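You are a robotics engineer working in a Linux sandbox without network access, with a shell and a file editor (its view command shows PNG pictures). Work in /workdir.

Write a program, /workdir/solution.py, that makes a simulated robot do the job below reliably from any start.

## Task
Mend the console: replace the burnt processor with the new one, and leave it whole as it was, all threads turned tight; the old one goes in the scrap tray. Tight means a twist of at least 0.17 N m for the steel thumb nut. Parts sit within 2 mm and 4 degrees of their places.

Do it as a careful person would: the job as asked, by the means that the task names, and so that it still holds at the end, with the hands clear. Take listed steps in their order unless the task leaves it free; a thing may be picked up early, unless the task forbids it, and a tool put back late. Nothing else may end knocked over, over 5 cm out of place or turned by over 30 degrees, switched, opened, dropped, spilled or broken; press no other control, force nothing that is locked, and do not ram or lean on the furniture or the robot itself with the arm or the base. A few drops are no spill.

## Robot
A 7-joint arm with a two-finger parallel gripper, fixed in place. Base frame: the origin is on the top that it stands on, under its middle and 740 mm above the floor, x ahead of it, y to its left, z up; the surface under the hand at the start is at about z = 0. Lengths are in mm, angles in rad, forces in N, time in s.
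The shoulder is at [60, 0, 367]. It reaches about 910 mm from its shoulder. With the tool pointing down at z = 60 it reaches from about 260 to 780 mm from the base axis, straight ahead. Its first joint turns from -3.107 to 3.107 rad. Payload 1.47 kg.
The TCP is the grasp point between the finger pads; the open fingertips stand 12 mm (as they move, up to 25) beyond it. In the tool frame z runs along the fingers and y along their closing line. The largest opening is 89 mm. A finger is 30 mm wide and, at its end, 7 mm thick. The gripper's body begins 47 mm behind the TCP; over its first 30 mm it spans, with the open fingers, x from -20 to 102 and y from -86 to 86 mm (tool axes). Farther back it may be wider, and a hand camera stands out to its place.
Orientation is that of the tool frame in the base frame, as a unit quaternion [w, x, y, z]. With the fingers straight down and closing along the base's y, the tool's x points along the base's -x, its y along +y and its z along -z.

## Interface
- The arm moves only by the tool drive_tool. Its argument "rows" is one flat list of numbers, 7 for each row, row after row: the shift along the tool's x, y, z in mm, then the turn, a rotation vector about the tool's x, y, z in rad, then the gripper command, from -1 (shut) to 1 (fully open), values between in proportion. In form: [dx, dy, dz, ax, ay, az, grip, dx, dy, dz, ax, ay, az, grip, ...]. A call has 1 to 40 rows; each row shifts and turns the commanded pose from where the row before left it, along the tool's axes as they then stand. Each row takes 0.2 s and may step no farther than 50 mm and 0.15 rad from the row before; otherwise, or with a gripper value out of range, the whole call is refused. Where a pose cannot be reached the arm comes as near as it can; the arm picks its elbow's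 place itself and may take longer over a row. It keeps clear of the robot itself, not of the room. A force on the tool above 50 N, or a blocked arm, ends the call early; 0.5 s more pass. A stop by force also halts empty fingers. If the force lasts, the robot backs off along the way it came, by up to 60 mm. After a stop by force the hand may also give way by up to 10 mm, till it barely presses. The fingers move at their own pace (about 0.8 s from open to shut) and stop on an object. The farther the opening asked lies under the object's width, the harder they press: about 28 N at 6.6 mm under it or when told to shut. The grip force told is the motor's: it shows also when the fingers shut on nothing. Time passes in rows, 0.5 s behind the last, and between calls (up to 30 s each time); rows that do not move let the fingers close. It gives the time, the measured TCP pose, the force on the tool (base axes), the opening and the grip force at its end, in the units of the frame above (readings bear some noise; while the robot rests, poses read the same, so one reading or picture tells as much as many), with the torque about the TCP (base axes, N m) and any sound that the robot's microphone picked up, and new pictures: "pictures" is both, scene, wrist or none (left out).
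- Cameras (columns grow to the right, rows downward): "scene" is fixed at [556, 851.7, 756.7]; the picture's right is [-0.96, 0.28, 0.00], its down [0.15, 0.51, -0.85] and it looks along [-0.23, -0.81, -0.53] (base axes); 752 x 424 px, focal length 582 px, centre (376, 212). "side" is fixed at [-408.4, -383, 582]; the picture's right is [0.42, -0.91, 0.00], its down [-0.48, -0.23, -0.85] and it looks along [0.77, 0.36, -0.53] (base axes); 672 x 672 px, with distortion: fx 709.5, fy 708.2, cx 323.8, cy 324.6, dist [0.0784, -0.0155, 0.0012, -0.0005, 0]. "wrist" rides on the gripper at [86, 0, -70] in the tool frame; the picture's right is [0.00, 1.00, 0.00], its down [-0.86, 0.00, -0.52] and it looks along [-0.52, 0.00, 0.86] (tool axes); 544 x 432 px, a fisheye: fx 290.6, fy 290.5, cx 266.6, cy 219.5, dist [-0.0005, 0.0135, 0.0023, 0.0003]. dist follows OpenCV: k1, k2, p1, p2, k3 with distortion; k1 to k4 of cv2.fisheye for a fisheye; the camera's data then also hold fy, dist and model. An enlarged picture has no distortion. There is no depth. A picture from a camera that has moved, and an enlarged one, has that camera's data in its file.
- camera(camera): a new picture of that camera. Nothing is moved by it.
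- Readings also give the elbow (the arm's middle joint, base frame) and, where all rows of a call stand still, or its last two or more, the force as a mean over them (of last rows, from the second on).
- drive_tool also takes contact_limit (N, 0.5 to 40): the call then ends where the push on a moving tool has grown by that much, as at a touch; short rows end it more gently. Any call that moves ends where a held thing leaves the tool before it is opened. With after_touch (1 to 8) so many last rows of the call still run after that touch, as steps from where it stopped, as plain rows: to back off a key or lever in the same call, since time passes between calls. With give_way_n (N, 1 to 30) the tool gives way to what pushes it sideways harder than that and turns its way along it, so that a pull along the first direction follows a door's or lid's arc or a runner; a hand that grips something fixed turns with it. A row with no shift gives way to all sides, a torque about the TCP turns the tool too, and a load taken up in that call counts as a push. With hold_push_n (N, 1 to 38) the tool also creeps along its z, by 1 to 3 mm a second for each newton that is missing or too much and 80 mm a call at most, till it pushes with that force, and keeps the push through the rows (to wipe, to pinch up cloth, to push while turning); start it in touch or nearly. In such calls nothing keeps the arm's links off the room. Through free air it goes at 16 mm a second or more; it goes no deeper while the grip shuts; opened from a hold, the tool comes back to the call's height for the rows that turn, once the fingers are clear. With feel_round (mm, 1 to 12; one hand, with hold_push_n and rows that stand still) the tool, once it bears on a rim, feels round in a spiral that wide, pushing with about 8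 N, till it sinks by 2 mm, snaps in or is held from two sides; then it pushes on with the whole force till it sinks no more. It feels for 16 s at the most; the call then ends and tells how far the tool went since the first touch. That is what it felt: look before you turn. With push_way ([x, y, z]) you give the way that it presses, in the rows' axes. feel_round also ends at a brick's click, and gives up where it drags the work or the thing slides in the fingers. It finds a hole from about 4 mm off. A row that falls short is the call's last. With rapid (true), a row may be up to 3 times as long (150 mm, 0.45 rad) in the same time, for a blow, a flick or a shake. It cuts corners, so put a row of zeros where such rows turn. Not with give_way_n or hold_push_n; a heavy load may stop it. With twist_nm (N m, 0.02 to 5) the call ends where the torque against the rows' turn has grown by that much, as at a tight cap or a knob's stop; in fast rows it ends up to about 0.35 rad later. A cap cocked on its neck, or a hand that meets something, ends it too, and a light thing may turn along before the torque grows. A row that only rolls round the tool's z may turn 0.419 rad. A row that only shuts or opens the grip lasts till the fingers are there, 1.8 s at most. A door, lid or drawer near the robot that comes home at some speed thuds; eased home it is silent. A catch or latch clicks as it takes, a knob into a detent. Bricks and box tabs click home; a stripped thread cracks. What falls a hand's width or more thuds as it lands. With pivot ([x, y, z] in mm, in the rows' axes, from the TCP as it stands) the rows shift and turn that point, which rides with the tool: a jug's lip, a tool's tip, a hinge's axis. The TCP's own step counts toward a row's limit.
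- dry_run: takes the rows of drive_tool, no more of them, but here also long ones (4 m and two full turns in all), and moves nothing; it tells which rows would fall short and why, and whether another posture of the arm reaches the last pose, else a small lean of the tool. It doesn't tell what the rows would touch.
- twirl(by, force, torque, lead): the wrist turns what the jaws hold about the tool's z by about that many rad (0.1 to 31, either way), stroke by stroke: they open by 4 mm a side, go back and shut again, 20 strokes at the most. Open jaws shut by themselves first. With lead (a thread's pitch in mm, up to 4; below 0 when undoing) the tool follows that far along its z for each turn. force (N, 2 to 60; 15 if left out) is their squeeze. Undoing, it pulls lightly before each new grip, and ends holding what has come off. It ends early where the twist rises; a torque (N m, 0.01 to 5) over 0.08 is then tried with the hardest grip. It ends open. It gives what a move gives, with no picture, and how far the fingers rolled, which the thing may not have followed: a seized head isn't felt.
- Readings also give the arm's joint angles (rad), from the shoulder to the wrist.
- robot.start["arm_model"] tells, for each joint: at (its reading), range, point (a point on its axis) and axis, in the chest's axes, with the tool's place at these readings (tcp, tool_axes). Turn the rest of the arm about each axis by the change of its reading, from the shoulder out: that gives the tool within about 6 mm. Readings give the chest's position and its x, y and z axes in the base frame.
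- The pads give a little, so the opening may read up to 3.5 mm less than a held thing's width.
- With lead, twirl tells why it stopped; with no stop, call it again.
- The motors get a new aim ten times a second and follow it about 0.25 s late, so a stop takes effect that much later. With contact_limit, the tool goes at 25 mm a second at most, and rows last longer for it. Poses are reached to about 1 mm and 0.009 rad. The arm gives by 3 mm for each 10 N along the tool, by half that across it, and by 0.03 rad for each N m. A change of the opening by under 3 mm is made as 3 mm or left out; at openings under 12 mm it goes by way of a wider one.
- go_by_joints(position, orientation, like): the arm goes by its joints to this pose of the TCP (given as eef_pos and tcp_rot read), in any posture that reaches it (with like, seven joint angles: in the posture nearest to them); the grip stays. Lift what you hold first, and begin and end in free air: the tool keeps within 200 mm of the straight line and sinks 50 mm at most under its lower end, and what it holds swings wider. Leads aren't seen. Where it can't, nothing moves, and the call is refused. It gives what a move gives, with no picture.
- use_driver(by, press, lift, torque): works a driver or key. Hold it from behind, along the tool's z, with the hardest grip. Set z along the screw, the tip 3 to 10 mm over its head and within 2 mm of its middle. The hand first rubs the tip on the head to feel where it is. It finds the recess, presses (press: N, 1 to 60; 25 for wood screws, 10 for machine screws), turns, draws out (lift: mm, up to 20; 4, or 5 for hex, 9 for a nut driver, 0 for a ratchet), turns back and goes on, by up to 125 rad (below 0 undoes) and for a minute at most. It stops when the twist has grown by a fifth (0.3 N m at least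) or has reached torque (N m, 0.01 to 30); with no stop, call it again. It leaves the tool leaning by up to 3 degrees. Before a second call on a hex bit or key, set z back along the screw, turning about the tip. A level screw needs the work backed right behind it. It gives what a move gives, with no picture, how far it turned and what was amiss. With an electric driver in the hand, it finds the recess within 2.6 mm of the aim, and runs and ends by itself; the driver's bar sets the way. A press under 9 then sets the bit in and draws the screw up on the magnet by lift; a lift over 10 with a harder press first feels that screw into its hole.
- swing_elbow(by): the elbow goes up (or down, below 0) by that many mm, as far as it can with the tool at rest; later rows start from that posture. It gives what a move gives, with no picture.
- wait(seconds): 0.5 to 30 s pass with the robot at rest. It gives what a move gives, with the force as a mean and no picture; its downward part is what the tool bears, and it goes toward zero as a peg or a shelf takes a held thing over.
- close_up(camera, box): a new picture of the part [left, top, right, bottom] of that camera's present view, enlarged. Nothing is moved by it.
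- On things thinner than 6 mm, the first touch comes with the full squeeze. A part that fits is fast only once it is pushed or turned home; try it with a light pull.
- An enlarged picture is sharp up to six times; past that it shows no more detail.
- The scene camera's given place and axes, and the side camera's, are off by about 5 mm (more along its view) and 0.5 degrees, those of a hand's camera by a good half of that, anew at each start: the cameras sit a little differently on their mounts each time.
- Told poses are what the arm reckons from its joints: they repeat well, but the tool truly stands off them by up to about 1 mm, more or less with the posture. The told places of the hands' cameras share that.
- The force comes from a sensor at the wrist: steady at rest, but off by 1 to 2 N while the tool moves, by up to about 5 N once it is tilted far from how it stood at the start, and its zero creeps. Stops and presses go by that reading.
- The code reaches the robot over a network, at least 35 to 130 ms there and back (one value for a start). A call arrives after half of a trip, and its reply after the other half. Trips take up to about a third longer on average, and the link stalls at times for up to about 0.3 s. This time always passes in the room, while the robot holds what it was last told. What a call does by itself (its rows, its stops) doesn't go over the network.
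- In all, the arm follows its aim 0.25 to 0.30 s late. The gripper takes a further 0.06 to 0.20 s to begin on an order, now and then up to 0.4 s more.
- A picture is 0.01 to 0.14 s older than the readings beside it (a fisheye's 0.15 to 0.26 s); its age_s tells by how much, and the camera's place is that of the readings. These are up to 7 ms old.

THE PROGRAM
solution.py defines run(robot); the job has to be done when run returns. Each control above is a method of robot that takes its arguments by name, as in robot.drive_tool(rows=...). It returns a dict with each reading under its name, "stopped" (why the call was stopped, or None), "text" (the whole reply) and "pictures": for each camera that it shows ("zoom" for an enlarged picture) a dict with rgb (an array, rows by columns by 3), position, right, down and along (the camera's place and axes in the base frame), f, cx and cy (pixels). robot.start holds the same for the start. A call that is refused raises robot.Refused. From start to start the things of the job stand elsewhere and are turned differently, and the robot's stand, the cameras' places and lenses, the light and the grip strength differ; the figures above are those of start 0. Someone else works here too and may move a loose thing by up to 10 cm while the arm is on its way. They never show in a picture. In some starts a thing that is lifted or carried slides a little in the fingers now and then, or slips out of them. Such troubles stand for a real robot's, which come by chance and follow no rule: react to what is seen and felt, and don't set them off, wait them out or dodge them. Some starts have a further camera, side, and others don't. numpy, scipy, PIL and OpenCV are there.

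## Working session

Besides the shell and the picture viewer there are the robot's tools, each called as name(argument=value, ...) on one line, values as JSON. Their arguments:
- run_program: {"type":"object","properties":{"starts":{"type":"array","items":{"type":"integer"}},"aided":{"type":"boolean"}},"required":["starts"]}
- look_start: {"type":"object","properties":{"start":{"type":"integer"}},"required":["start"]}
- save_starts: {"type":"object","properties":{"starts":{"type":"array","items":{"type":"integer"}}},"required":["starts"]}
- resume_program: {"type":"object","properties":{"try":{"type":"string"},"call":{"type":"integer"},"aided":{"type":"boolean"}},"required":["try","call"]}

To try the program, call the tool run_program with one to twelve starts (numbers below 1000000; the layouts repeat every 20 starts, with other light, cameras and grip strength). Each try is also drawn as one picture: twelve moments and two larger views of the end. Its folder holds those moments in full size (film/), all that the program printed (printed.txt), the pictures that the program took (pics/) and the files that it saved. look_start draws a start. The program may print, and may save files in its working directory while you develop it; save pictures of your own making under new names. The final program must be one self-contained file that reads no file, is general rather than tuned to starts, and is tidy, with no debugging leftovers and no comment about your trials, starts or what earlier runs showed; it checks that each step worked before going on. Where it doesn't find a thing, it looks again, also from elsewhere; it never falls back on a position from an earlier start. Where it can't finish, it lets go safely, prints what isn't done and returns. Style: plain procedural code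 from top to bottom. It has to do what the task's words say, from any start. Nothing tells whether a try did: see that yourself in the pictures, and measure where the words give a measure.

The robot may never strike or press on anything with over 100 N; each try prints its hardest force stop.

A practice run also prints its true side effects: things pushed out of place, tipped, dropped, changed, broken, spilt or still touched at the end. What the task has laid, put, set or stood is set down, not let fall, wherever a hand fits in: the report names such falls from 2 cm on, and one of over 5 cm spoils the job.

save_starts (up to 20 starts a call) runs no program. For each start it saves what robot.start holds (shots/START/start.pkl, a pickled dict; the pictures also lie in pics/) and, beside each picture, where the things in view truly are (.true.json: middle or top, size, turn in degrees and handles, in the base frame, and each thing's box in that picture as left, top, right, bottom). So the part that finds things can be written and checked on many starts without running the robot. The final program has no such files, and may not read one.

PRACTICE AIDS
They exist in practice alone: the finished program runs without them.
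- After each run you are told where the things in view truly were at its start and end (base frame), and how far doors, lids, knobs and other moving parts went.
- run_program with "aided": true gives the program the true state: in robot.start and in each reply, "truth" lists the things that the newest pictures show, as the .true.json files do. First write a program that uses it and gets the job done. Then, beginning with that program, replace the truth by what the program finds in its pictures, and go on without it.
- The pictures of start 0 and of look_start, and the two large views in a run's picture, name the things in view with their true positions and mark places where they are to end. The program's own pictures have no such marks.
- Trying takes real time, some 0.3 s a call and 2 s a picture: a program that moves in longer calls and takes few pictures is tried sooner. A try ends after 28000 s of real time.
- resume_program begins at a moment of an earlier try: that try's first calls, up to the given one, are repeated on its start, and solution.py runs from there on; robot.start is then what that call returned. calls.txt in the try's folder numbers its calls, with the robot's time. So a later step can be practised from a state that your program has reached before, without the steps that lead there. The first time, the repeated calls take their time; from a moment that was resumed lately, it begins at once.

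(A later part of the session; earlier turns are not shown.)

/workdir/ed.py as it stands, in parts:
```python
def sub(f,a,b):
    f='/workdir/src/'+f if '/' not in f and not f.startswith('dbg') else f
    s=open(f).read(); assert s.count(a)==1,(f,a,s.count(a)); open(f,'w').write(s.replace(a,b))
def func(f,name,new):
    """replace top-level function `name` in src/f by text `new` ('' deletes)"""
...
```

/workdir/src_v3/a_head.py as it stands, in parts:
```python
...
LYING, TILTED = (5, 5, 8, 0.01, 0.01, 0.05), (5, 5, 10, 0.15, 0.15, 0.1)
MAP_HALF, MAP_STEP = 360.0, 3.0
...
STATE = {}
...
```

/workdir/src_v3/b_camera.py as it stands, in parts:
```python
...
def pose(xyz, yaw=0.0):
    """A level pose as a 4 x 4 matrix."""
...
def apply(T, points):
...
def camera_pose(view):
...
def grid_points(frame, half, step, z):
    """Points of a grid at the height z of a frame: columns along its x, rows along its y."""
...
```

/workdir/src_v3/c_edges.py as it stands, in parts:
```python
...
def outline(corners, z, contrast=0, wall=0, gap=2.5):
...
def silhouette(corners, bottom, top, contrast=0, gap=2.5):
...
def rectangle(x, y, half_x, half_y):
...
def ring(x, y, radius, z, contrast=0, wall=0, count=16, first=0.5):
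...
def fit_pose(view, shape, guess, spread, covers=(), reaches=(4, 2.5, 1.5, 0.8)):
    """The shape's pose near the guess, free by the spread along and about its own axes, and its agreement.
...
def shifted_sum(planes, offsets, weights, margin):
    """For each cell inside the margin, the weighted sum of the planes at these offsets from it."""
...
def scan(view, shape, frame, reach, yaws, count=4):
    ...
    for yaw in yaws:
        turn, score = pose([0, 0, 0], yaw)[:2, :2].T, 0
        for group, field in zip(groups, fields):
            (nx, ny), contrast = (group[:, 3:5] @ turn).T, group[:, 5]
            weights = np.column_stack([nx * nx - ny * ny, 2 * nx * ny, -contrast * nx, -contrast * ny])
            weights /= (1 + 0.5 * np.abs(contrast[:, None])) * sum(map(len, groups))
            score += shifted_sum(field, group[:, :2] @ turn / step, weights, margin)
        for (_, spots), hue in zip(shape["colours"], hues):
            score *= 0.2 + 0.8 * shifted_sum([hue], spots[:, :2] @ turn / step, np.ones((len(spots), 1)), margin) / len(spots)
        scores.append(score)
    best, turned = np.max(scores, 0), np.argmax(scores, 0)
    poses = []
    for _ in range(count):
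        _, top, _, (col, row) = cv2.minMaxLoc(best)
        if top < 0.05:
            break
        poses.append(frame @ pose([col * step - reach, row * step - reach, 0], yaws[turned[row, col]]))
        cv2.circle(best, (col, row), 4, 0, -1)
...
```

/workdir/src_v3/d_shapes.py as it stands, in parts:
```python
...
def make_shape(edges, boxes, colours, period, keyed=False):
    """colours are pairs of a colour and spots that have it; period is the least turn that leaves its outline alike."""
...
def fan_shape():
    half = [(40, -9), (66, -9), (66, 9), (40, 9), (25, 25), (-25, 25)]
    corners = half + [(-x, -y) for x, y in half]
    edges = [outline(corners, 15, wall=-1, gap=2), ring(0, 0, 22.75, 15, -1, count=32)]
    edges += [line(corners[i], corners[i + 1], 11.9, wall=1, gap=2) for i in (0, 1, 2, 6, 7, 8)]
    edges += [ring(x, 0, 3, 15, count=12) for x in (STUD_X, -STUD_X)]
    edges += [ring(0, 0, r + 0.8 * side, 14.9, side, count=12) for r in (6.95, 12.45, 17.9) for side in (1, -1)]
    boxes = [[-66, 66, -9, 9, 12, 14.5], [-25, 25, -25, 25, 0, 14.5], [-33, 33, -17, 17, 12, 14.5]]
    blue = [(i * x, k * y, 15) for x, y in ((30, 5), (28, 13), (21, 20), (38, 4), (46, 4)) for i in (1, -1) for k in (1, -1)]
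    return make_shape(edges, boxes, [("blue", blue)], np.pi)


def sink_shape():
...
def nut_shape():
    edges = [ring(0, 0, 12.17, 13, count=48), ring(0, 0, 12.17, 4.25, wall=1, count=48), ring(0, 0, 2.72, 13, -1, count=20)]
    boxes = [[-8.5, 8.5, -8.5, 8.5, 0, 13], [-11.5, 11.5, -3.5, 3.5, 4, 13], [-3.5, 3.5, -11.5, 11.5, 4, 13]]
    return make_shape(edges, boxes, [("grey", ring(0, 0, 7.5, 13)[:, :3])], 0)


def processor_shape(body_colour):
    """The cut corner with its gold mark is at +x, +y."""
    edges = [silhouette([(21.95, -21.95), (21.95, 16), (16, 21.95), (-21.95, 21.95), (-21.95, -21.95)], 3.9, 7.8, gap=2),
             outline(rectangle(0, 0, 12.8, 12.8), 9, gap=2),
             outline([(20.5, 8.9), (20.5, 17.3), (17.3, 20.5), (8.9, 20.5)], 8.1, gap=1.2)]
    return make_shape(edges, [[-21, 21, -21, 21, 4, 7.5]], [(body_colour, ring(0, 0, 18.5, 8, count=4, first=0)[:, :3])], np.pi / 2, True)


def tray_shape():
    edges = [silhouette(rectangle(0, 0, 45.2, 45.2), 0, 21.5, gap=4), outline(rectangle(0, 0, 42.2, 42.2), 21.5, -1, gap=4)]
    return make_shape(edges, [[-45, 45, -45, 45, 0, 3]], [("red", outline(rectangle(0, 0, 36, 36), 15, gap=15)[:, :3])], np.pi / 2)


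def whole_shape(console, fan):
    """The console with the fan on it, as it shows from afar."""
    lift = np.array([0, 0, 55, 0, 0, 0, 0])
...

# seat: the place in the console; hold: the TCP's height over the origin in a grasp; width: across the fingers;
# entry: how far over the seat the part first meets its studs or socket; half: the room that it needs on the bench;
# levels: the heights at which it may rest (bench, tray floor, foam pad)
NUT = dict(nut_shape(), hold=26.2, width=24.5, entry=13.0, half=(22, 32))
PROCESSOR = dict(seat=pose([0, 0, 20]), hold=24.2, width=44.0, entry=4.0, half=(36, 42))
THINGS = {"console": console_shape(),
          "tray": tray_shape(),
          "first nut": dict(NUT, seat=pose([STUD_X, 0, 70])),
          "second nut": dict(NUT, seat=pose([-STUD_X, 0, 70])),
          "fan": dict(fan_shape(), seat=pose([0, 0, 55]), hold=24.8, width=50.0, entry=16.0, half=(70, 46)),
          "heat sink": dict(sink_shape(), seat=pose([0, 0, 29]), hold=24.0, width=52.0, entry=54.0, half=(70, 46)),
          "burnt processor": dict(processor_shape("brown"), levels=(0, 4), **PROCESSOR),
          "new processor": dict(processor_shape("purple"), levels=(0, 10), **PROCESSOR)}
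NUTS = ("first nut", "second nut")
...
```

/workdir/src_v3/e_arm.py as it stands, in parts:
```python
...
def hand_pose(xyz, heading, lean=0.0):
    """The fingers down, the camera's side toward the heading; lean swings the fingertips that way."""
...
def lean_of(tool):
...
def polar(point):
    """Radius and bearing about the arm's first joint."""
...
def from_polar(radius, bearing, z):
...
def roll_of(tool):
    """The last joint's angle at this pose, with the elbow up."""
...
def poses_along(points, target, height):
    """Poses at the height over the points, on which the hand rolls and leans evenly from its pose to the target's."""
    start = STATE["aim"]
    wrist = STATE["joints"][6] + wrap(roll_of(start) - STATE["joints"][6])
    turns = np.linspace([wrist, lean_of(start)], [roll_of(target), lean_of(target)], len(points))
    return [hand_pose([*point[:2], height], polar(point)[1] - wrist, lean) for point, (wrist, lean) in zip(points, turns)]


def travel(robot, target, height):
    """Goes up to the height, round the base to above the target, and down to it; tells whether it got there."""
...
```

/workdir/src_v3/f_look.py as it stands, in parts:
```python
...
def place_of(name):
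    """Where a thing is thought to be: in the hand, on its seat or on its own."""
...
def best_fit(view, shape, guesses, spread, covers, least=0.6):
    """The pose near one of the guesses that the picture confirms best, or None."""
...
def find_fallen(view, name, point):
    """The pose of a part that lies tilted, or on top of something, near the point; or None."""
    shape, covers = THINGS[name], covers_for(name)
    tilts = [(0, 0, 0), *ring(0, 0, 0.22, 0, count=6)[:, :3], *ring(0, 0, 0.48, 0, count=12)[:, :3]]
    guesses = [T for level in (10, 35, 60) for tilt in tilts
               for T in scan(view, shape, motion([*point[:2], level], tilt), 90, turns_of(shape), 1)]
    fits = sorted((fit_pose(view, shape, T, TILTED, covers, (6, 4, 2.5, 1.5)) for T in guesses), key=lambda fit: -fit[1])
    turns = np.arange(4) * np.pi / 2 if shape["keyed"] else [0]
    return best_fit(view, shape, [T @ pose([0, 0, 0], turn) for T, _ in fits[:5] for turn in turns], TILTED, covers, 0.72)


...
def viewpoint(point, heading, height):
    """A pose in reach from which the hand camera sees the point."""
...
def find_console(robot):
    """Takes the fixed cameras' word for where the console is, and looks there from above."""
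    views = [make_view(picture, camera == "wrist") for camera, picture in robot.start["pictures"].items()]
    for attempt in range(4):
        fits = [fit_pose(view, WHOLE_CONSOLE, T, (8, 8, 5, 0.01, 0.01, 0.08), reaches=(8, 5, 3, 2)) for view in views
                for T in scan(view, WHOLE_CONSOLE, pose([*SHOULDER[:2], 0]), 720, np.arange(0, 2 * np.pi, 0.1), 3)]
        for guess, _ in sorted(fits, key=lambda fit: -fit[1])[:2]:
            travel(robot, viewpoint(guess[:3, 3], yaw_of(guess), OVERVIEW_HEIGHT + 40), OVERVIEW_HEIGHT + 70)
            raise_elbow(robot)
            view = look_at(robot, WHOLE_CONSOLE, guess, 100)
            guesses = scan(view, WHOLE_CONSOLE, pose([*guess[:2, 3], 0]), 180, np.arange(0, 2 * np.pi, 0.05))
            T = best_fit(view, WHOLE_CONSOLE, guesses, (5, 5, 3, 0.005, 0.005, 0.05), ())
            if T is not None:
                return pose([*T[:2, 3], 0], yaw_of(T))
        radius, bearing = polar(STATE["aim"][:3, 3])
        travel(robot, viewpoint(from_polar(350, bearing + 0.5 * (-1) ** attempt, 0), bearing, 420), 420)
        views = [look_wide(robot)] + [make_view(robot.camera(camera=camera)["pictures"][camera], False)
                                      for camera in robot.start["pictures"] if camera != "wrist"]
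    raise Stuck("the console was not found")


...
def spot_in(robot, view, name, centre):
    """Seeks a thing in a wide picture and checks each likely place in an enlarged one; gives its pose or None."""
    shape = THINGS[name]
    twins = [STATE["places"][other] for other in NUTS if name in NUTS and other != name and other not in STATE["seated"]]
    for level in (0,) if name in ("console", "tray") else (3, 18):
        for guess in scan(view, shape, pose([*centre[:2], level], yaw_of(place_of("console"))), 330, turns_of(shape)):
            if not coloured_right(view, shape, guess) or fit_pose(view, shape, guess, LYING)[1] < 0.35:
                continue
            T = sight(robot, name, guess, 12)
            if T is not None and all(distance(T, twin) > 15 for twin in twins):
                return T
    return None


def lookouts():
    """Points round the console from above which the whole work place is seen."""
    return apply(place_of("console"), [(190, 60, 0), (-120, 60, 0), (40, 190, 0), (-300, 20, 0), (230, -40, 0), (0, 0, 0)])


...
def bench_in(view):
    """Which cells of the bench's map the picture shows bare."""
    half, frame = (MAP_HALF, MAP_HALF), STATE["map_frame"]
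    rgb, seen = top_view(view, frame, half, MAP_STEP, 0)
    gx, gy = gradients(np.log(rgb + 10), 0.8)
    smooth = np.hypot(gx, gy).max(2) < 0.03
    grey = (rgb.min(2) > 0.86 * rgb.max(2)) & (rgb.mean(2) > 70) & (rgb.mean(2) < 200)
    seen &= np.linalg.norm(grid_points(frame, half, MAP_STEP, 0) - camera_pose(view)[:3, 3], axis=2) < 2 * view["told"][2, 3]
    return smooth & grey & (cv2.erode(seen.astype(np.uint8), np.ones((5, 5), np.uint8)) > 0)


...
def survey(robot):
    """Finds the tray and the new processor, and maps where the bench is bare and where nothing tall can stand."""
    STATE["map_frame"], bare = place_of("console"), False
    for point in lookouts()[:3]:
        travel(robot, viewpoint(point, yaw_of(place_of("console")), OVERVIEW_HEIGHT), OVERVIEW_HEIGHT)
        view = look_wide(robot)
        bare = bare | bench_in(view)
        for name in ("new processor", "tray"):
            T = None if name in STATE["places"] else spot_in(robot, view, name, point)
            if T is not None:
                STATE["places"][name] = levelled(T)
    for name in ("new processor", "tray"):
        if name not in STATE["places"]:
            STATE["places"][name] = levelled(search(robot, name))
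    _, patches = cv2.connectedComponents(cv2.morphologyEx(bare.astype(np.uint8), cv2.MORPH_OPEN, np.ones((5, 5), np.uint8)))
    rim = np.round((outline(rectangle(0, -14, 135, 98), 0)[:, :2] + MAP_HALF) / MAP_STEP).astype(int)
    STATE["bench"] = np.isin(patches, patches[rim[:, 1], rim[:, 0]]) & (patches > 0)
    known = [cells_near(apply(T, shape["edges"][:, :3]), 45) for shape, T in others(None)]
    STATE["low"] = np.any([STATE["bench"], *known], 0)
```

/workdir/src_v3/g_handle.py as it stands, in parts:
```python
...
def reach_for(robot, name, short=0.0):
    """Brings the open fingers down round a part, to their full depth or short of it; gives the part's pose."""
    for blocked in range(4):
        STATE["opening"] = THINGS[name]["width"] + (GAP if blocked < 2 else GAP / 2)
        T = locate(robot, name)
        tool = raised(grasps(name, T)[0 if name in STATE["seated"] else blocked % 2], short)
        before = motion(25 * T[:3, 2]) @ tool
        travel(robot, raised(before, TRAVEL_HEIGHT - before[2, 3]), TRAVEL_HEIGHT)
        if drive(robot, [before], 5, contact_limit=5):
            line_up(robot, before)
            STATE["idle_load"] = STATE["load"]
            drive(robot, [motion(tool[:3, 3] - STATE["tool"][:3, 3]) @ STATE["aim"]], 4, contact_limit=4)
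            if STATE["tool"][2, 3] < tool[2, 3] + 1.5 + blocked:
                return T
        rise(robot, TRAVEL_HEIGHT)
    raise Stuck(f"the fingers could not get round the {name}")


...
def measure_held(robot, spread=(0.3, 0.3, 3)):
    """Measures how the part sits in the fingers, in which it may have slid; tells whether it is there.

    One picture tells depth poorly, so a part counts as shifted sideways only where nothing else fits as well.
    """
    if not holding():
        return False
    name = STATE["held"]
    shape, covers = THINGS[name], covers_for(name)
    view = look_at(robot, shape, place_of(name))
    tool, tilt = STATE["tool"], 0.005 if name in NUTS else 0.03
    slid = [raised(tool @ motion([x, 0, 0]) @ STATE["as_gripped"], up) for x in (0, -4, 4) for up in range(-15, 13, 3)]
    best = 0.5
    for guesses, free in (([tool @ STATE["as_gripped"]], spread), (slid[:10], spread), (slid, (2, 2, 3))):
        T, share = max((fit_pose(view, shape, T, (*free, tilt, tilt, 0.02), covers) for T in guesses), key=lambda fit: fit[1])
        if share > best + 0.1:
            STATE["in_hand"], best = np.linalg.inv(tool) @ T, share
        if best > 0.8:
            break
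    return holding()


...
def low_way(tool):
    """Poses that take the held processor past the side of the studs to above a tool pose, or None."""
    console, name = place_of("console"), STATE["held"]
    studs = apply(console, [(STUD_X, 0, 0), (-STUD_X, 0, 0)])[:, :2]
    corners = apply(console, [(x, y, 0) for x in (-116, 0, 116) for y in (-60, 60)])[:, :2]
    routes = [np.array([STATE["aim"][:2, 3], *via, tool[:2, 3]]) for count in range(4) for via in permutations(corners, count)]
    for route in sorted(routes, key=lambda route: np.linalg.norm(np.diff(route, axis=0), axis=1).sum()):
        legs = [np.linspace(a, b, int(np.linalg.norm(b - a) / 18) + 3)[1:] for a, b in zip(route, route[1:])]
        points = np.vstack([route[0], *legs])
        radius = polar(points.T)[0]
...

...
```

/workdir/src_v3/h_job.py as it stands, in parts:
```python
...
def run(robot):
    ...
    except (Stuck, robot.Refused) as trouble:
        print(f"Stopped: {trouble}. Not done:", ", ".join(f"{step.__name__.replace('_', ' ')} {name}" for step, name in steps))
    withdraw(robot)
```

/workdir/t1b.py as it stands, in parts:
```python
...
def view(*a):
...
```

```bash
cd /workdir && cat > /tmp/e1.py <<'E'
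import sys; sys.path.insert(0,'/workdir')
from ed import *
sub('c_edges.py','''            score *= 0.2 + 0.8 * shifted_sum([hue], spots[:, :2] @ turn / step, np.ones((len(spots), 1)), margin) / len(spots)
''','''            weights = np.full((len(spots), 1), 1 / len(spots))
            score *= 0.2 + 0.8 * shifted_sum([hue], spots[:, :2] @ turn / step, weights, margin)
''')
sub('d_shapes.py','''    blue = [(i * x, k * y, 15) for x, y in ((30, 5), (28, 13), (21, 20), (38, 4), (46, 4)) for i in (1, -1) for k in (1, -1)]
''','''    quarter = ((30, 5), (28, 13), (21, 20), (38, 4), (46, 4))
    blue = [(i * x, k * y, 15) for x, y in quarter for i in (1, -1) for k in (1, -1)]
''')
sub('d_shapes.py','''    edges = [ring(0, 0, 12.17, 13, count=48), ring(0, 0, 12.17, 4.25, wall=1, count=48), ring(0, 0, 2.72, 13, -1, count=20)]
''','''    edges = [ring(0, 0, 12.17, 13, count=48), ring(0, 0, 12.17, 4.25, wall=1, count=48),
             ring(0, 0, 2.72, 13, -1, count=20)]
''')
func('d_shapes.py','processor_shape','''
def processor_shape(body_colour):
    """The cut corner with its gold mark is at +x, +y."""
    corners = [(21.95, -21.95), (21.95, 16), (16, 21.95), (-21.95, 21.95), (-21.95, -21.95)]
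    edges = [silhouette(corners, 3.9, 7.8, gap=2),
             outline(rectangle(0, 0, 12.8, 12.8), 9, gap=2),
             outline([(20.5, 8.9), (20.5, 17.3), (17.3, 20.5), (8.9, 20.5)], 8.1, gap=1.2)]
    body = ring(0, 0, 18.5, 8, count=4, first=0)[:, :3]
    return make_shape(edges, [[-21, 21, -21, 21, 4, 7.5]], [(body_colour, body)], np.pi / 2, keyed=True)
''')
func('d_shapes.py','tray_shape','''
def tray_shape():
    edges = [silhouette(rectangle(0, 0, 45.2, 45.2), 0, 21.5, gap=4),
             outline(rectangle(0, 0, 42.2, 42.2), 21.5, -1, gap=4)]
    red = outline(rectangle(0, 0, 36, 36), 15, gap=15)[:, :3]
    return make_shape(edges, [[-45, 45, -45, 45, 0, 3]], [("red", red)], np.pi / 2)
''')
sub('d_shapes.py','''# seat: the place in the console; hold: the TCP's height over the origin in a grasp; width: across the fingers;
# entry: how far over the seat the part first meets its studs or socket; half: the room that it needs on the bench;
# levels: the heights at which it may rest (bench, tray floor, foam pad)
NUT = dict(nut_shape(), hold=26.2, width=24.5, entry=13.0, half=(22, 32))
PROCESSOR = dict(seat=pose([0, 0, 20]), hold=24.2, width=44.0, entry=4.0, half=(36, 42))
''','''# seat: the place in the console; width: across the fingers
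# hold: the TCP's height over the origin in a grasp; slack: how much higher a grasp still holds
# entry: how far over the seat the part first meets its studs or socket; half: the room that it needs on the bench
# levels: the heights at which it may rest (bench, tray floor, foam pad)
NUT = dict(nut_shape(), width=24.5, hold=26.2, slack=5.5, entry=13.0, half=(22, 32))
PROCESSOR = dict(seat=pose([0, 0, 20]), width=44.0, hold=24.2, slack=4.5, entry=4.0, half=(36, 42))
''')
sub('d_shapes.py','''          "fan": dict(fan_shape(), seat=pose([0, 0, 55]), hold=24.8, width=50.0, entry=16.0, half=(70, 46)),
          "heat sink": dict(sink_shape(), seat=pose([0, 0, 29]), hold=24.0, width=52.0, entry=54.0, half=(70, 46)),
''','''          "fan": dict(fan_shape(), seat=pose([0, 0, 55]), width=50.0, hold=24.8, slack=7.0, entry=16.0, half=(70, 46)),
          "heat sink": dict(sink_shape(), seat=pose([0, 0, 29]), width=52.0, hold=24.0, slack=12.0, entry=54.0,
                            half=(70, 46)),
''')
sub('e_arm.py','''    turns = np.linspace([wrist, lean_of(start)], [roll_of(target), lean_of(target)], len(points))
    return [hand_pose([*point[:2], height], polar(point)[1] - wrist, lean) for point, (wrist, lean) in zip(points, turns)]
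''','''    turns = np.linspace([wrist, lean_of(start)], [roll_of(target), lean_of(target)], len(points))
    return [hand_pose([*point[:2], height], polar(point)[1] - turn, lean) for point, (turn, lean) in zip(points, turns)]
''')
sub('f_look.py','''    fits = sorted((fit_pose(view, shape, T, TILTED, covers, (6, 4, 2.5, 1.5)) for T in guesses), key=lambda fit: -fit[1])
    turns = np.arange(4) * np.pi / 2 if shape["keyed"] else [0]
    return best_fit(view, shape, [T @ pose([0, 0, 0], turn) for T, _ in fits[:5] for turn in turns], TILTED, covers, 0.72)
''','''    fits = [fit_pose(view, shape, T, TILTED, covers, (6, 4, 2.5, 1.5)) for T in guesses]
    turns = np.arange(4) * np.pi / 2 if shape["keyed"] else [0]
    likeliest = [T @ pose([0, 0, 0], turn) for T, _ in sorted(fits, key=lambda fit: -fit[1])[:5] for turn in turns]
    return best_fit(view, shape, likeliest, TILTED, covers, 0.72)
''')
sub('f_look.py','''        radius, bearing = polar(STATE["aim"][:3, 3])
        travel(robot, viewpoint(from_polar(350''','''        bearing = polar(STATE["aim"][:3, 3])[1]
        travel(robot, viewpoint(from_polar(350''')
sub('f_look.py','''    shape = THINGS[name]
    twins = [STATE["places"][other] for other in NUTS if name in NUTS and other != name and other not in STATE["seated"]]
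''','''    shape = THINGS[name]
    twins = [place_of(other) for other in set(NUTS) - {name} - STATE["seated"] if name in NUTS]
''')
sub('f_look.py','''    return apply(place_of("console"), [(190, 60, 0), (-120, 60, 0), (40, 190, 0), (-300, 20, 0), (230, -40, 0), (0, 0, 0)])
''','''    offsets = [(190, 60, 0), (-120, 60, 0), (40, 190, 0), (-300, 20, 0), (230, -40, 0), (0, 0, 0)]
    return apply(place_of("console"), offsets)
''')
sub('f_look.py','''    seen &= np.linalg.norm(grid_points(frame, half, MAP_STEP, 0) - camera_pose(view)[:3, 3], axis=2) < 2 * view["told"][2, 3]
''','''    eye = camera_pose(view)[:3, 3]
    seen &= np.linalg.norm(grid_points(frame, half, MAP_STEP, 0) - eye, axis=2) < 2 * eye[2]
''')
sub('f_look.py','''    _, patches = cv2.connectedComponents(cv2.morphologyEx(bare.astype(np.uint8), cv2.MORPH_OPEN, np.ones((5, 5), np.uint8)))
''','''    wide = cv2.morphologyEx(bare.astype(np.uint8), cv2.MORPH_OPEN, np.ones((5, 5), np.uint8))
    _, patches = cv2.connectedComponents(wide)
''')
sub('g_handle.py','''        T, share = max((fit_pose(view, shape, T, (*free, tilt, tilt, 0.02), covers) for T in guesses), key=lambda fit: fit[1])
''','''        fits = [fit_pose(view, shape, guess, (*free, tilt, tilt, 0.02), covers) for guess in guesses]
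        T, share = max(fits, key=lambda fit: fit[1])
''')
sub('g_handle.py','''    routes = [np.array([STATE["aim"][:2, 3], *via, tool[:2, 3]]) for count in range(4) for via in permutations(corners, count)]
''','''    detours = [via for count in range(4) for via in permutations(corners, count)]
    routes = [np.array([STATE["aim"][:2, 3], *via, tool[:2, 3]]) for via in detours]
''')
sub('g_handle.py','''            if STATE["tool"][2, 3] < tool[2, 3] + 1.5 + blocked:
''','''            if STATE["tool"][2, 3] < tool[2, 3] + np.interp(blocked, (0, 3), (1.5, THINGS[name]["slack"])):
''')
sub('h_job.py','''        print(f"Stopped: {trouble}. Not done:", ", ".join(f"{step.__name__.replace('_', ' ')} {name}" for step, name in steps))
''','''        left = ", ".join(f"{step.__name__.replace('_', ' ')} the {name}" for step, name in steps)
        print(f"Stopped: {trouble}. Not done: {left}.")
''')
E
python3 /tmp/e1.py && awk 'length>120 {print FILENAME":"FNR": "length}' src/*.py; python3 build.py debug
```

```text
1457 lines
```

run_program(starts=[62,63,64,65,66,67,68,69,70,71,72,73], aided=true)

```text
start 62: the program ran to its end; ended at 1207 s after 853 calls; force stops 0; side effects: none; picture: runs/019_start62/film.png
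truly, at the start (base frame, mm): new processor middle [208.0, 630.0, 15.0], turned -90.0 degrees; heat sink middle [324.0, 430.0, 47.0], turned -90.0 degrees; cooling fan middle [324.0, 430.0, 62.0], turned -90.0 degrees; steel thumb nut middle [324.0, 486.0, 76.0], turned -90.0 degrees; steel thumb nut middle [324.0, 374.0, 76.0], turned -90.0 degrees; scrap tray top [452.0, 194.0, 4.0], turned 92.0 degrees; open console middle [338.0, 430.0, 42.0], turned -90.0 degrees; scrap tray middle [452.0, 194.0, 11.0], turned -88.0 degrees; memory card middle [368.0, 69.0, 37.0], turned -90.0 degrees; leaflet middle [553.0, 476.0, 133.0], turned -95.0 degrees; video card middle [238.0, -11.0, 37.0], turned -90.0 degrees; sound card middle [368.0, 24.0, 37.0], turned -90.0 degrees
truly, at the end (base frame, mm): new processor middle [324.0, 430.0, 24.0], turned -90.0 degrees; heat sink middle [325.0, 430.0, 47.0], turned -90.0 degrees; cooling fan middle [324.0, 431.0, 62.0], turned -90.0 degrees; steel thumb nut middle [324.0, 486.0, 76.0], turned -164.0 degrees; steel thumb nut middle [324.0, 374.0, 76.0], turned 29.0 degrees; burnt processor middle [452.0, 194.0, 9.0], turned -87.0 degrees; scrap tray top [452.0, 195.0, 4.0], turned 92.0 degrees; scrap tray middle [452.0, 195.0, 11.0], turned -88.0 degrees; memory card middle [368.0, 69.0, 37.0], turned -90.0 degrees; sound card middle [368.0, 24.0, 37.0], turned -90.0 degrees; processor card middle [368.0, -21.0, 37.0], turned -90.0 degrees; leaflet middle [553.0, 476.0, 133.0], turned -95.0 degrees; open console middle [338.0, 430.0, 42.0], turned -90.0 degrees; video card middle [238.0, -11.0, 37.0], turned -90.0 degrees
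The console is mended, and the burnt processor is in the scrap tray.
t 1206.8 calls 853

start 63: the program ran to its end; ended at 1243 s after 833 calls; force stops 0; side effects: none; picture: runs/019_start63/film.png
truly, at the start (base frame, mm): new processor middle [416.0, 122.0, 15.0], turned -135.0 degrees; heat sink middle [356.0, -102.0, 47.0], turned -135.0 degrees; cooling fan middle [356.0, -102.0, 62.0], turned -135.0 degrees; steel thumb nut middle [396.0, -62.0, 76.0], turned -135.0 degrees; steel thumb nut middle [317.0, -141.0, 76.0], turned -135.0 degrees; scrap tray top [226.0, -249.0, 4.0], turned 17.0 degrees; open console middle [366.0, -112.0, 42.0], turned -135.0 degrees; leaflet middle [522.0, -288.0, 133.0], turned -134.0 degrees; red plug middle [650.0, 129.0, 6.0], turned 45.0 degrees; red patch lead middle [585.0, 219.0, 3.0]; red plug middle [674.0, 153.0, 6.0], turned 45.0 degrees; scrap tray middle [226.0, -249.0, 11.0], turned -163.0 degrees
truly, at the end (base frame, mm): new processor middle [356.0, -101.0, 24.0], turned -135.0 degrees; heat sink middle [356.0, -101.0, 47.0], turned -135.0 degrees; cooling fan middle [356.0, -101.0, 62.0], turned -135.0 degrees; steel thumb nut middle [395.0, -62.0, 76.0], turned 20.0 degrees; steel thumb nut middle [316.0, -140.0, 76.0], turned 13.0 degrees; burnt processor middle [223.0, -251.0, 9.0], turned -163.0 degrees; scrap tray top [226.0, -249.0, 4.0], turned 17.0 degrees; scrap tray middle [226.0, -249.0, 11.0], turned -163.0 degrees; memory card middle [132.0, -388.0, 37.0], turned -135.0 degrees; sound card middle [100.0, -420.0, 37.0], turned -135.0 degrees; open console middle [365.0, -111.0, 42.0], turned -135.0 degrees; processor card middle [68.0, -452.0, 37.0], turned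 -135.0 degrees; video card middle [-17.0, -353.0, 37.0], turned -135.0 degrees; leaflet middle [522.0, -288.0, 133.0], turned -134.0 degrees
The console is mended, and the burnt processor is in the scrap tray.
t 1243.1 calls 833

start 64: the program ran to its end; ended at 1152 s after 841 calls; force stops 0; side effects: none; picture: runs/019_start64/film.png
truly, at the start (base frame, mm): new processor middle [663.0, 369.0, 15.0], turned -135.0 degrees; heat sink middle [604.0, 146.0, 47.0], turned -135.0 degrees; cooling fan middle [604.0, 146.0, 62.0], turned -135.0 degrees; steel thumb nut middle [644.0, 185.0, 76.0], turned -135.0 degrees; steel thumb nut middle [564.0, 106.0, 76.0], turned -135.0 degrees; scrap tray top [460.0, 38.0, 4.0], turned 42.0 degrees; memory card middle [380.0, -141.0, 37.0], turned -135.0 degrees; leaflet middle [704.0, -106.0, 133.0], turned -134.0 degrees; sound card middle [348.0, -173.0, 37.0], turned -135.0 degrees; processor card middle [316.0, -205.0, 37.0], turned -135.0 degrees; scrap tray middle [460.0, 38.0, 11.0], turned -138.0 degrees; video card middle [231.0, -106.0, 37.0], turned -135.0 degrees; leaflet middle [330.0, -486.0, 133.0], turned -135.0 degrees; open console middle [614.0, 136.0, 42.0], turned -135.0 degrees
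truly, at the end (base frame, mm): new processor middle [604.0, 145.0, 24.0], turned -135.0 degrees; heat sink middle [604.0, 145.0, 47.0], turned -135.0 degrees; cooling fan middle [604.0, 145.0, 62.0], turned -135.0 degrees; steel thumb nut middle [643.0, 185.0, 76.0], turned 123.0 degrees; steel thumb nut middle [564.0, 106.0, 76.0], turned -13.0 degrees; burnt processor middle [460.0, 37.0, 9.0], turned -136.0 degrees; scrap tray top [461.0, 38.0, 4.0], turned 42.0 degrees; scrap tray middle [461.0, 38.0, 11.0], turned -138.0 degrees; memory card middle [380.0, -141.0, 37.0], turned -135.0 degrees; open console middle [614.0, 136.0, 42.0], turned -135.0 degrees; sound card middle [348.0, -173.0, 37.0], turned -135.0 degrees; leaflet middle [704.0, -106.0, 133.0], turned -134.0 degrees; video card middle [231.0, -106.0, 37.0], turned -135.0 degrees; processor card middle [316.0, -205.0, 37.0], turned -135.0 degrees
The console is mended, and the burnt processor is in the scrap tray.
t 1152.4 calls 841

start 65: the program ran to its end; ended at 1288 s after 864 calls; force stops 0; side effects: none; picture: runs/019_start65/film.png
truly, at the start (base frame, mm): new processor middle [380.0, 86.0, 15.0], turned -135.0 degrees; heat sink middle [321.0, -137.0, 47.0], turned -135.0 degrees; cooling fan middle [321.0, -137.0, 62.0], turned -135.0 degrees; steel thumb nut middle [361.0, -98.0, 76.0], turned -135.0 degrees; steel thumb nut middle [281.0, -177.0, 76.0], turned -135.0 degrees; scrap tray top [137.0, -253.0, 4.0], turned 41.0 degrees; red patch lead middle [549.0, 183.0, 3.0]; red plug middle [614.0, 94.0, 6.0], turned 45.0 degrees; blue patch lead middle [598.0, 233.0, 3.0]; red plug middle [639.0, 118.0, 6.0], turned 45.0 degrees; open console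 middle [331.0, -147.0, 42.0], turned -135.0 degrees; blue plug middle [664.0, 143.0, 6.0], turned 45.0 degrees
truly, at the end (base frame, mm): new processor middle [320.0, -136.0, 24.0], turned -135.0 degrees; heat sink middle [320.0, -136.0, 47.0], turned -135.0 degrees; cooling fan middle [319.0, -136.0, 62.0], turned -135.0 degrees; steel thumb nut middle [359.0, -96.0, 77.0], turned -161.0 degrees; steel thumb nut middle [280.0, -175.0, 76.0], turned -6.0 degrees; burnt processor middle [137.0, -254.0, 9.0], turned 131.0 degrees; scrap tray top [137.0, -253.0, 4.0], turned 41.0 degrees; scrap tray middle [137.0, -253.0, 11.0], turned -139.0 degrees; memory card middle [97.0, -424.0, 37.0], turned -135.0 degrees; sound card middle [65.0, -456.0, 37.0], turned -135.0 degrees; video card middle [-52.0, -388.0, 37.0], turned -135.0 degrees; open console middle [329.0, -146.0, 42.0], turned -135.0 degrees; processor card middle [33.0, -487.0, 37.0], turned -135.0 degrees; leaflet middle [508.0, -277.0, 133.0], turned -129.0 degrees
The console is mended, and the burnt processor is in the scrap tray.
t 1288.2 calls 864

start 66: the program ran to its end; ended at 1301 s after 908 calls; force stops 0; side effects: none; picture: runs/019_start66/film.png
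truly, at the start (base frame, mm): new processor middle [734.0, 440.0, 15.0], turned -135.0 degrees; heat sink middle [675.0, 216.0, 47.0], turned -135.0 degrees; cooling fan middle [675.0, 216.0, 62.0], turned -135.0 degrees; steel thumb nut middle [714.0, 256.0, 76.0], turned -135.0 degrees; steel thumb nut middle [635.0, 177.0, 76.0], turned -135.0 degrees; scrap tray top [453.0, 108.0, 4.0], turned 49.0 degrees; scrap tray middle [453.0, 108.0, 11.0], turned -131.0 degrees; memory card middle [450.0, -70.0, 37.0], turned -135.0 degrees; video card middle [302.0, -35.0, 37.0], turned -135.0 degrees; sound card middle [418.0, -102.0, 37.0], turned -135.0 degrees; processor card middle [387.0, -134.0, 37.0], turned -135.0 degrees; open console middle [685.0, 206.0, 42.0], turned -135.0 degrees; leaflet middle [773.0, 9.0, 133.0], turned -133.0 degrees
truly, at the end (base frame, mm): new processor middle [675.0, 216.0, 24.0], turned -135.0 degrees; heat sink middle [674.0, 217.0, 48.0], turned -135.0 degrees; cooling fan middle [675.0, 216.0, 63.0], turned -135.0 degrees; steel thumb nut middle [714.0, 256.0, 76.0], turned 122.0 degrees; steel thumb nut middle [635.0, 177.0, 78.0], turned 71.0 degrees; burnt processor middle [455.0, 107.0, 9.0], turned -131.0 degrees; scrap tray top [454.0, 108.0, 4.0], turned 49.0 degrees; open console middle [685.0, 206.0, 42.0], turned -135.0 degrees; leaflet middle [773.0, 9.0, 133.0], turned -133.0 degrees; scrap tray middle [454.0, 108.0, 11.0], turned -131.0 degrees; memory card middle [450.0, -70.0, 37.0], turned -135.0 degrees; sound card middle [418.0, -102.0, 37.0], turned -135.0 degrees; video card middle [302.0, -35.0, 37.0], turned -135.0 degrees
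Stopped: the second nut did not run down its thread. Not done: tighten the second nut, tighten the first nut, tighten the second nut, scrap the burnt processor.
t 1300.7 calls 908

start 67: the program ran to its end; ended at 1158 s after 845 calls; force stops 0; side effects: none; picture: runs/019_start67/film.png
truly, at the start (base frame, mm): new processor middle [208.0, 630.0, 15.0], turned -90.0 degrees; heat sink middle [324.0, 430.0, 47.0], turned -90.0 degrees; cooling fan middle [324.0, 430.0, 62.0], turned -90.0 degrees; steel thumb nut middle [324.0, 486.0, 76.0], turned -90.0 degrees; steel thumb nut middle [324.0, 374.0, 76.0], turned -90.0 degrees; scrap tray top [297.0, 210.0, 4.0], turned 66.0 degrees; scrap tray middle [297.0, 210.0, 11.0], turned -114.0 degrees; memory card middle [368.0, 69.0, 37.0], turned -90.0 degrees; sound card middle [368.0, 24.0, 37.0], turned -90.0 degrees; leaflet middle [535.0, 340.0, 133.0], turned -90.0 degrees; video card middle [238.0, -11.0, 37.0], turned -90.0 degrees; open console middle [338.0, 430.0, 42.0], turned -90.0 degrees; processor card middle [368.0, -21.0, 37.0], turned -90.0 degrees
truly, at the end (base frame, mm): new processor middle [324.0, 430.0, 24.0], turned -90.0 degrees; heat sink middle [325.0, 430.0, 47.0], turned -90.0 degrees; cooling fan middle [325.0, 430.0, 62.0], turned -90.0 degrees; steel thumb nut middle [324.0, 486.0, 76.0], turned -173.0 degrees; steel thumb nut middle [324.0, 374.0, 76.0], turned 14.0 degrees; burnt processor middle [297.0, 210.0, 9.0], turned -115.0 degrees; scrap tray top [297.0, 210.0, 4.0], turned 66.0 degrees; scrap tray middle [297.0, 210.0, 11.0], turned -114.0 degrees; memory card middle [368.0, 69.0, 37.0], turned -90.0 degrees; sound card middle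 [368.0, 24.0, 37.0], turned -90.0 degrees; video card middle [238.0, -11.0, 37.0], turned -90.0 degrees; leaflet middle [535.0, 340.0, 133.0], turned -90.0 degrees; processor card middle [368.0, -21.0, 37.0], turned -90.0 degrees; open console middle [338.0, 430.0, 42.0], turned -90.0 degrees
The console is mended, and the burnt processor is in the scrap tray.
t 1157.6 calls 845

start 68: the program ran to its end; ended at 1268 s after 850 calls; force stops 0; side effects: none; picture: runs/019_start68/film.png
truly, at the start (base frame, mm): new processor middle [310.0, 86.0, 15.0], turned -135.0 degrees; heat sink middle [250.0, -137.0, 47.0], turned -135.0 degrees; cooling fan middle [250.0, -137.0, 62.0], turned -135.0 degrees; steel thumb nut middle [290.0, -98.0, 76.0], turned -135.0 degrees; steel thumb nut middle [211.0, -177.0, 76.0], turned -135.0 degrees; scrap tray top [99.0, -274.0, 4.0], turned 17.0 degrees; leaflet middle [445.0, -283.0, 133.0], turned -136.0 degrees; scrap tray middle [99.0, -274.0, 11.0], turned -163.0 degrees; open console middle [260.0, -147.0, 42.0], turned -135.0 degrees; memory card middle [26.0, -424.0, 37.0], turned -135.0 degrees; sound card middle [-6.0, -456.0, 37.0], turned -135.0 degrees; processor card middle [-38.0, -487.0, 37.0], turned -135.0 degrees; video card middle [-123.0, -388.0, 37.0], turned -135.0 degrees
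truly, at the end (base frame, mm): heat sink middle [249.0, -135.0, 47.0], turned -136.0 degrees; cooling fan middle [249.0, -135.0, 62.0], turned -135.0 degrees; steel thumb nut middle [289.0, -96.0, 76.0], turned 179.0 degrees; steel thumb nut middle [209.0, -174.0, 76.0], turned 12.0 degrees; burnt processor middle [99.0, -274.0, 9.0], turned 107.0 degrees; scrap tray top [99.0, -274.0, 4.0], turned 17.0 degrees; scrap tray middle [99.0, -274.0, 11.0], turned -163.0 degrees; memory card middle [26.0, -424.0, 37.0], turned -135.0 degrees; sound card middle [-6.0, -456.0, 37.0], turned -135.0 degrees; open console middle [259.0, -145.0, 42.0], turned -136.0 degrees; video card middle [-123.0, -388.0, 37.0], turned -135.0 degrees; processor card middle [-38.0, -487.0, 37.0], turned -135.0 degrees; leaflet middle [445.0, -283.0, 133.0], turned -136.0 degrees
The console is mended, and the burnt processor is in the scrap tray.
t 1268.4 calls 850

start 69: the program ran to its end; ended at 1229 s after 887 calls; force stops 0; side effects: none; picture: runs/019_start69/film.png
truly, at the start (base frame, mm): new processor middle [734.0, 440.0, 15.0], turned -135.0 degrees; heat sink middle [675.0, 216.0, 47.0], turned -135.0 degrees; cooling fan middle [675.0, 216.0, 62.0], turned -135.0 degrees; steel thumb nut middle [714.0, 256.0, 76.0], turned -135.0 degrees; steel thumb nut middle [635.0, 177.0, 76.0], turned -135.0 degrees; scrap tray top [465.0, 107.0, 4.0], turned 58.0 degrees; video card middle [302.0, -35.0, 37.0], turned -135.0 degrees; scrap tray middle [465.0, 107.0, 11.0], turned -122.0 degrees; memory card middle [450.0, -70.0, 37.0], turned -135.0 degrees; sound card middle [418.0, -102.0, 37.0], turned -135.0 degrees; processor card middle [387.0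, -134.0, 37.0], turned -135.0 degrees
truly, at the end (base frame, mm): new processor middle [674.0, 216.0, 24.0], turned -135.0 degrees; heat sink middle [675.0, 216.0, 47.0], turned -135.0 degrees; cooling fan middle [674.0, 216.0, 62.0], turned -135.0 degrees; steel thumb nut middle [714.0, 256.0, 76.0], turned 145.0 degrees; steel thumb nut middle [635.0, 177.0, 76.0], turned -8.0 degrees; burnt processor middle [465.0, 107.0, 9.0], turned -122.0 degrees; scrap tray top [466.0, 107.0, 4.0], turned 58.0 degrees; scrap tray middle [466.0, 107.0, 11.0], turned -122.0 degrees; memory card middle [450.0, -70.0, 37.0], turned -135.0 degrees; sound card middle [418.0, -102.0, 37.0], turned -135.0 degrees; video card middle [302.0, -35.0, 37.0], turned -135.0 degrees; processor card middle [387.0, -134.0, 37.0], turned -135.0 degrees; open console middle [684.0, 207.0, 42.0], turned -135.0 degrees; leaflet middle [865.0, 67.0, 133.0], turned -134.0 degrees
The console is mended, and the burnt processor is in the scrap tray.
t 1229.2 calls 887

start 70: the program ran to its end; ended at 1221 s after 833 calls; force stops 0; side effects: none; picture: runs/019_start70/film.png
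truly, at the start (base frame, mm): new processor middle [730.0, -208.0, 15.0], turned -180.0 degrees; heat sink middle [530.0, -324.0, 47.0], turned 180.0 degrees; cooling fan middle [530.0, -324.0, 62.0], turned -180.0 degrees; steel thumb nut middle [586.0, -324.0, 76.0], turned -180.0 degrees; steel thumb nut middle [474.0, -324.0, 76.0], turned -180.0 degrees; scrap tray top [313.0, -285.0, 4.0], turned 13.0 degrees; memory card middle [169.0, -368.0, 37.0], turned -180.0 degrees; sound card middle [124.0, -368.0, 37.0], turned -180.0 degrees; processor card middle [79.0, -368.0, 37.0], turned -180.0 degrees; video card middle [89.0, -238.0, 37.0], turned -180.0 degrees; scrap tray middle [313.0, -285.0, 11.0], turned -167.0 degrees; leaflet middle [-110.0, -577.0, 133.0], turned 180.0 degrees
truly, at the end (base frame, mm): new processor middle [529.0, -323.0, 24.0], turned 180.0 degrees; heat sink middle [529.0, -322.0, 47.0], turned 180.0 degrees; cooling fan middle [529.0, -323.0, 62.0], turned 180.0 degrees; steel thumb nut middle [585.0, -323.0, 77.0], turned 161.0 degrees; steel thumb nut middle [473.0, -323.0, 76.0], turned -120.0 degrees; burnt processor middle [313.0, -285.0, 9.0], turned -167.0 degrees; scrap tray top [313.0, -285.0, 4.0], turned 13.0 degrees; scrap tray middle [313.0, -285.0, 11.0], turned -167.0 degrees; memory card middle [169.0, -368.0, 37.0], turned -180.0 degrees; sound card middle [124.0, -368.0, 37.0], turned -180.0 degrees; video card middle [89.0, -238.0, 37.0], turned -180.0 degrees; processor card middle [79.0, -368.0, 37.0], turned -180.0 degrees; open console middle [529.0, -337.0, 42.0], turned 180.0 degrees; leaflet middle [543.0, -546.0, 133.0], turned 178.0 degrees
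The console is mended, and the burnt processor is in the scrap tray.
t 1221.0 calls 833

start 71: the program ran to its end; ended at 1208 s after 857 calls; force stops 0; side effects: none; picture: runs/019_start71/film.png
truly, at the start (base frame, mm): new processor middle [416.0, 122.0, 15.0], turned -135.0 degrees; heat sink middle [356.0, -102.0, 47.0], turned -135.0 degrees; cooling fan middle [356.0, -102.0, 62.0], turned -135.0 degrees; steel thumb nut middle [396.0, -62.0, 76.0], turned -135.0 degrees; steel thumb nut middle [317.0, -141.0, 76.0], turned -135.0 degrees; scrap tray top [245.0, -278.0, 4.0], turned 54.0 degrees; scrap tray middle [245.0, -278.0, 11.0], turned -126.0 degrees; memory card middle [132.0, -388.0, 37.0], turned -135.0 degrees; sound card middle [100.0, -420.0, 37.0], turned -135.0 degrees; processor card middle [68.0, -452.0, 37.0], turned -135.0 degrees; leaflet middle [534.0, -251.0, 133.0], turned -135.0 degrees; open console middle [366.0, -112.0, 42.0], turned -135.0 degrees; video card middle [-17.0, -353.0, 37.0], turned -135.0 degrees
truly, at the end (base frame, mm): new processor middle [356.0, -101.0, 24.0], turned -136.0 degrees; heat sink middle [356.0, -101.0, 47.0], turned -136.0 degrees; cooling fan middle [356.0, -101.0, 62.0], turned -136.0 degrees; steel thumb nut middle [396.0, -62.0, 76.0], turned 116.0 degrees; steel thumb nut middle [316.0, -140.0, 76.0], turned -24.0 degrees; burnt processor middle [244.0, -278.0, 9.0], turned 145.0 degrees; scrap tray top [246.0, -278.0, 4.0], turned 54.0 degrees; scrap tray middle [246.0, -278.0, 11.0], turned -126.0 degrees; memory card middle [132.0, -388.0, 37.0], turned -135.0 degrees; sound card middle [100.0, -420.0, 37.0], turned -135.0 degrees; open console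 middle [366.0, -111.0, 42.0], turned -136.0 degrees; processor card middle [68.0, -452.0, 37.0], turned -135.0 degrees; leaflet middle [534.0, -251.0, 133.0], turned -135.0 degrees; video card middle [-17.0, -353.0, 37.0], turned -135.0 degrees
The console is mended, and the burnt processor is in the scrap tray.
t 1208.1 calls 857

start 72: the program ran to its end; ended at 1176 s after 840 calls; force stops 0; side effects: none; picture: runs/019_start72/film.png
truly, at the start (base frame, mm): new processor middle [730.0, -208.0, 15.0], turned -180.0 degrees; heat sink middle [530.0, -324.0, 47.0], turned 180.0 degrees; cooling fan middle [530.0, -324.0, 62.0], turned -180.0 degrees; steel thumb nut middle [586.0, -324.0, 76.0], turned -180.0 degrees; steel thumb nut middle [474.0, -324.0, 76.0], turned -180.0 degrees; scrap tray top [276.0, -365.0, 4.0], turned 8.0 degrees; sound card middle [124.0, -368.0, 37.0], turned -180.0 degrees; memory card middle [169.0, -368.0, 37.0], turned -180.0 degrees; processor card middle [79.0, -368.0, 37.0], turned -180.0 degrees; leaflet middle [-110.0, -577.0, 133.0], turned 180.0 degrees; video card middle [89.0, -238.0, 37.0], turned -180.0 degrees; scrap tray middle [276.0, -365.0, 11.0], turned -172.0 degrees
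truly, at the end (base frame, mm): new processor middle [530.0, -324.0, 24.0], turned 180.0 degrees; heat sink middle [530.0, -324.0, 47.0], turned 180.0 degrees; cooling fan middle [529.0, -324.0, 62.0], turned 180.0 degrees; steel thumb nut middle [585.0, -324.0, 76.0], turned 117.0 degrees; steel thumb nut middle [473.0, -324.0, 76.0], turned -79.0 degrees; burnt processor middle [275.0, -365.0, 9.0], turned -172.0 degrees; scrap tray top [276.0, -365.0, 4.0], turned 8.0 degrees; memory card middle [169.0, -368.0, 37.0], turned -180.0 degrees; scrap tray middle [276.0, -365.0, 11.0], turned -172.0 degrees; sound card middle [124.0, -368.0, 37.0], turned -180.0 degrees; processor card middle [79.0, -368.0, 37.0], turned -180.0 degrees; video card middle [89.0, -238.0, 37.0], turned -180.0 degrees; open console middle [529.0, -338.0, 42.0], turned 180.0 degrees; leaflet middle [549.0, -555.0, 133.0], turned -177.0 degrees
The console is mended, and the burnt processor is in the scrap tray.
t 1176.3 calls 840

start 73: the program ran to its end; ended at 1193 s after 834 calls; force stops 0; side effects: none; picture: runs/019_start73/film.png
truly, at the start (base frame, mm): new processor middle [380.0, 157.0, 15.0], turned -135.0 degrees; heat sink middle [321.0, -67.0, 47.0], turned -135.0 degrees; cooling fan middle [321.0, -67.0, 62.0], turned -135.0 degrees; steel thumb nut middle [361.0, -27.0, 76.0], turned -135.0 degrees; steel thumb nut middle [281.0, -106.0, 76.0], turned -135.0 degrees; scrap tray top [181.0, -285.0, 4.0], turned 18.0 degrees; memory card middle [97.0, -353.0, 37.0], turned -135.0 degrees; scrap tray middle [181.0, -285.0, 11.0], turned -162.0 degrees; sound card middle [65.0, -385.0, 37.0], turned -135.0 degrees; processor card middle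 [33.0, -417.0, 37.0], turned -135.0 degrees; leaflet middle [506.0, -234.0, 133.0], turned -137.0 degrees; video card middle [-52.0, -318.0, 37.0], turned -135.0 degrees; open console middle [331.0, -76.0, 42.0], turned -135.0 degrees
truly, at the end (base frame, mm): heat sink middle [320.0, -66.0, 47.0], turned -135.0 degrees; cooling fan middle [320.0, -67.0, 62.0], turned -135.0 degrees; steel thumb nut middle [359.0, -26.0, 76.0], turned 133.0 degrees; steel thumb nut middle [280.0, -106.0, 76.0], turned -33.0 degrees; burnt processor middle [178.0, -286.0, 9.0], turned 108.0 degrees; scrap tray top [180.0, -286.0, 4.0], turned 18.0 degrees; memory card middle [97.0, -353.0, 37.0], turned -135.0 degrees; scrap tray middle [180.0, -286.0, 11.0], turned -162.0 degrees; sound card middle [65.0, -385.0, 37.0], turned -135.0 degrees; processor card middle [33.0, -417.0, 37.0], turned -135.0 degrees; video card middle [-52.0, -318.0, 37.0], turned -135.0 degrees; open console middle [330.0, -76.0, 42.0], turned -135.0 degrees; leaflet middle [506.0, -234.0, 133.0], turned -137.0 degrees
The console is mended, and the burnt processor is in the scrap tray.
t 1192.9 calls 834
```

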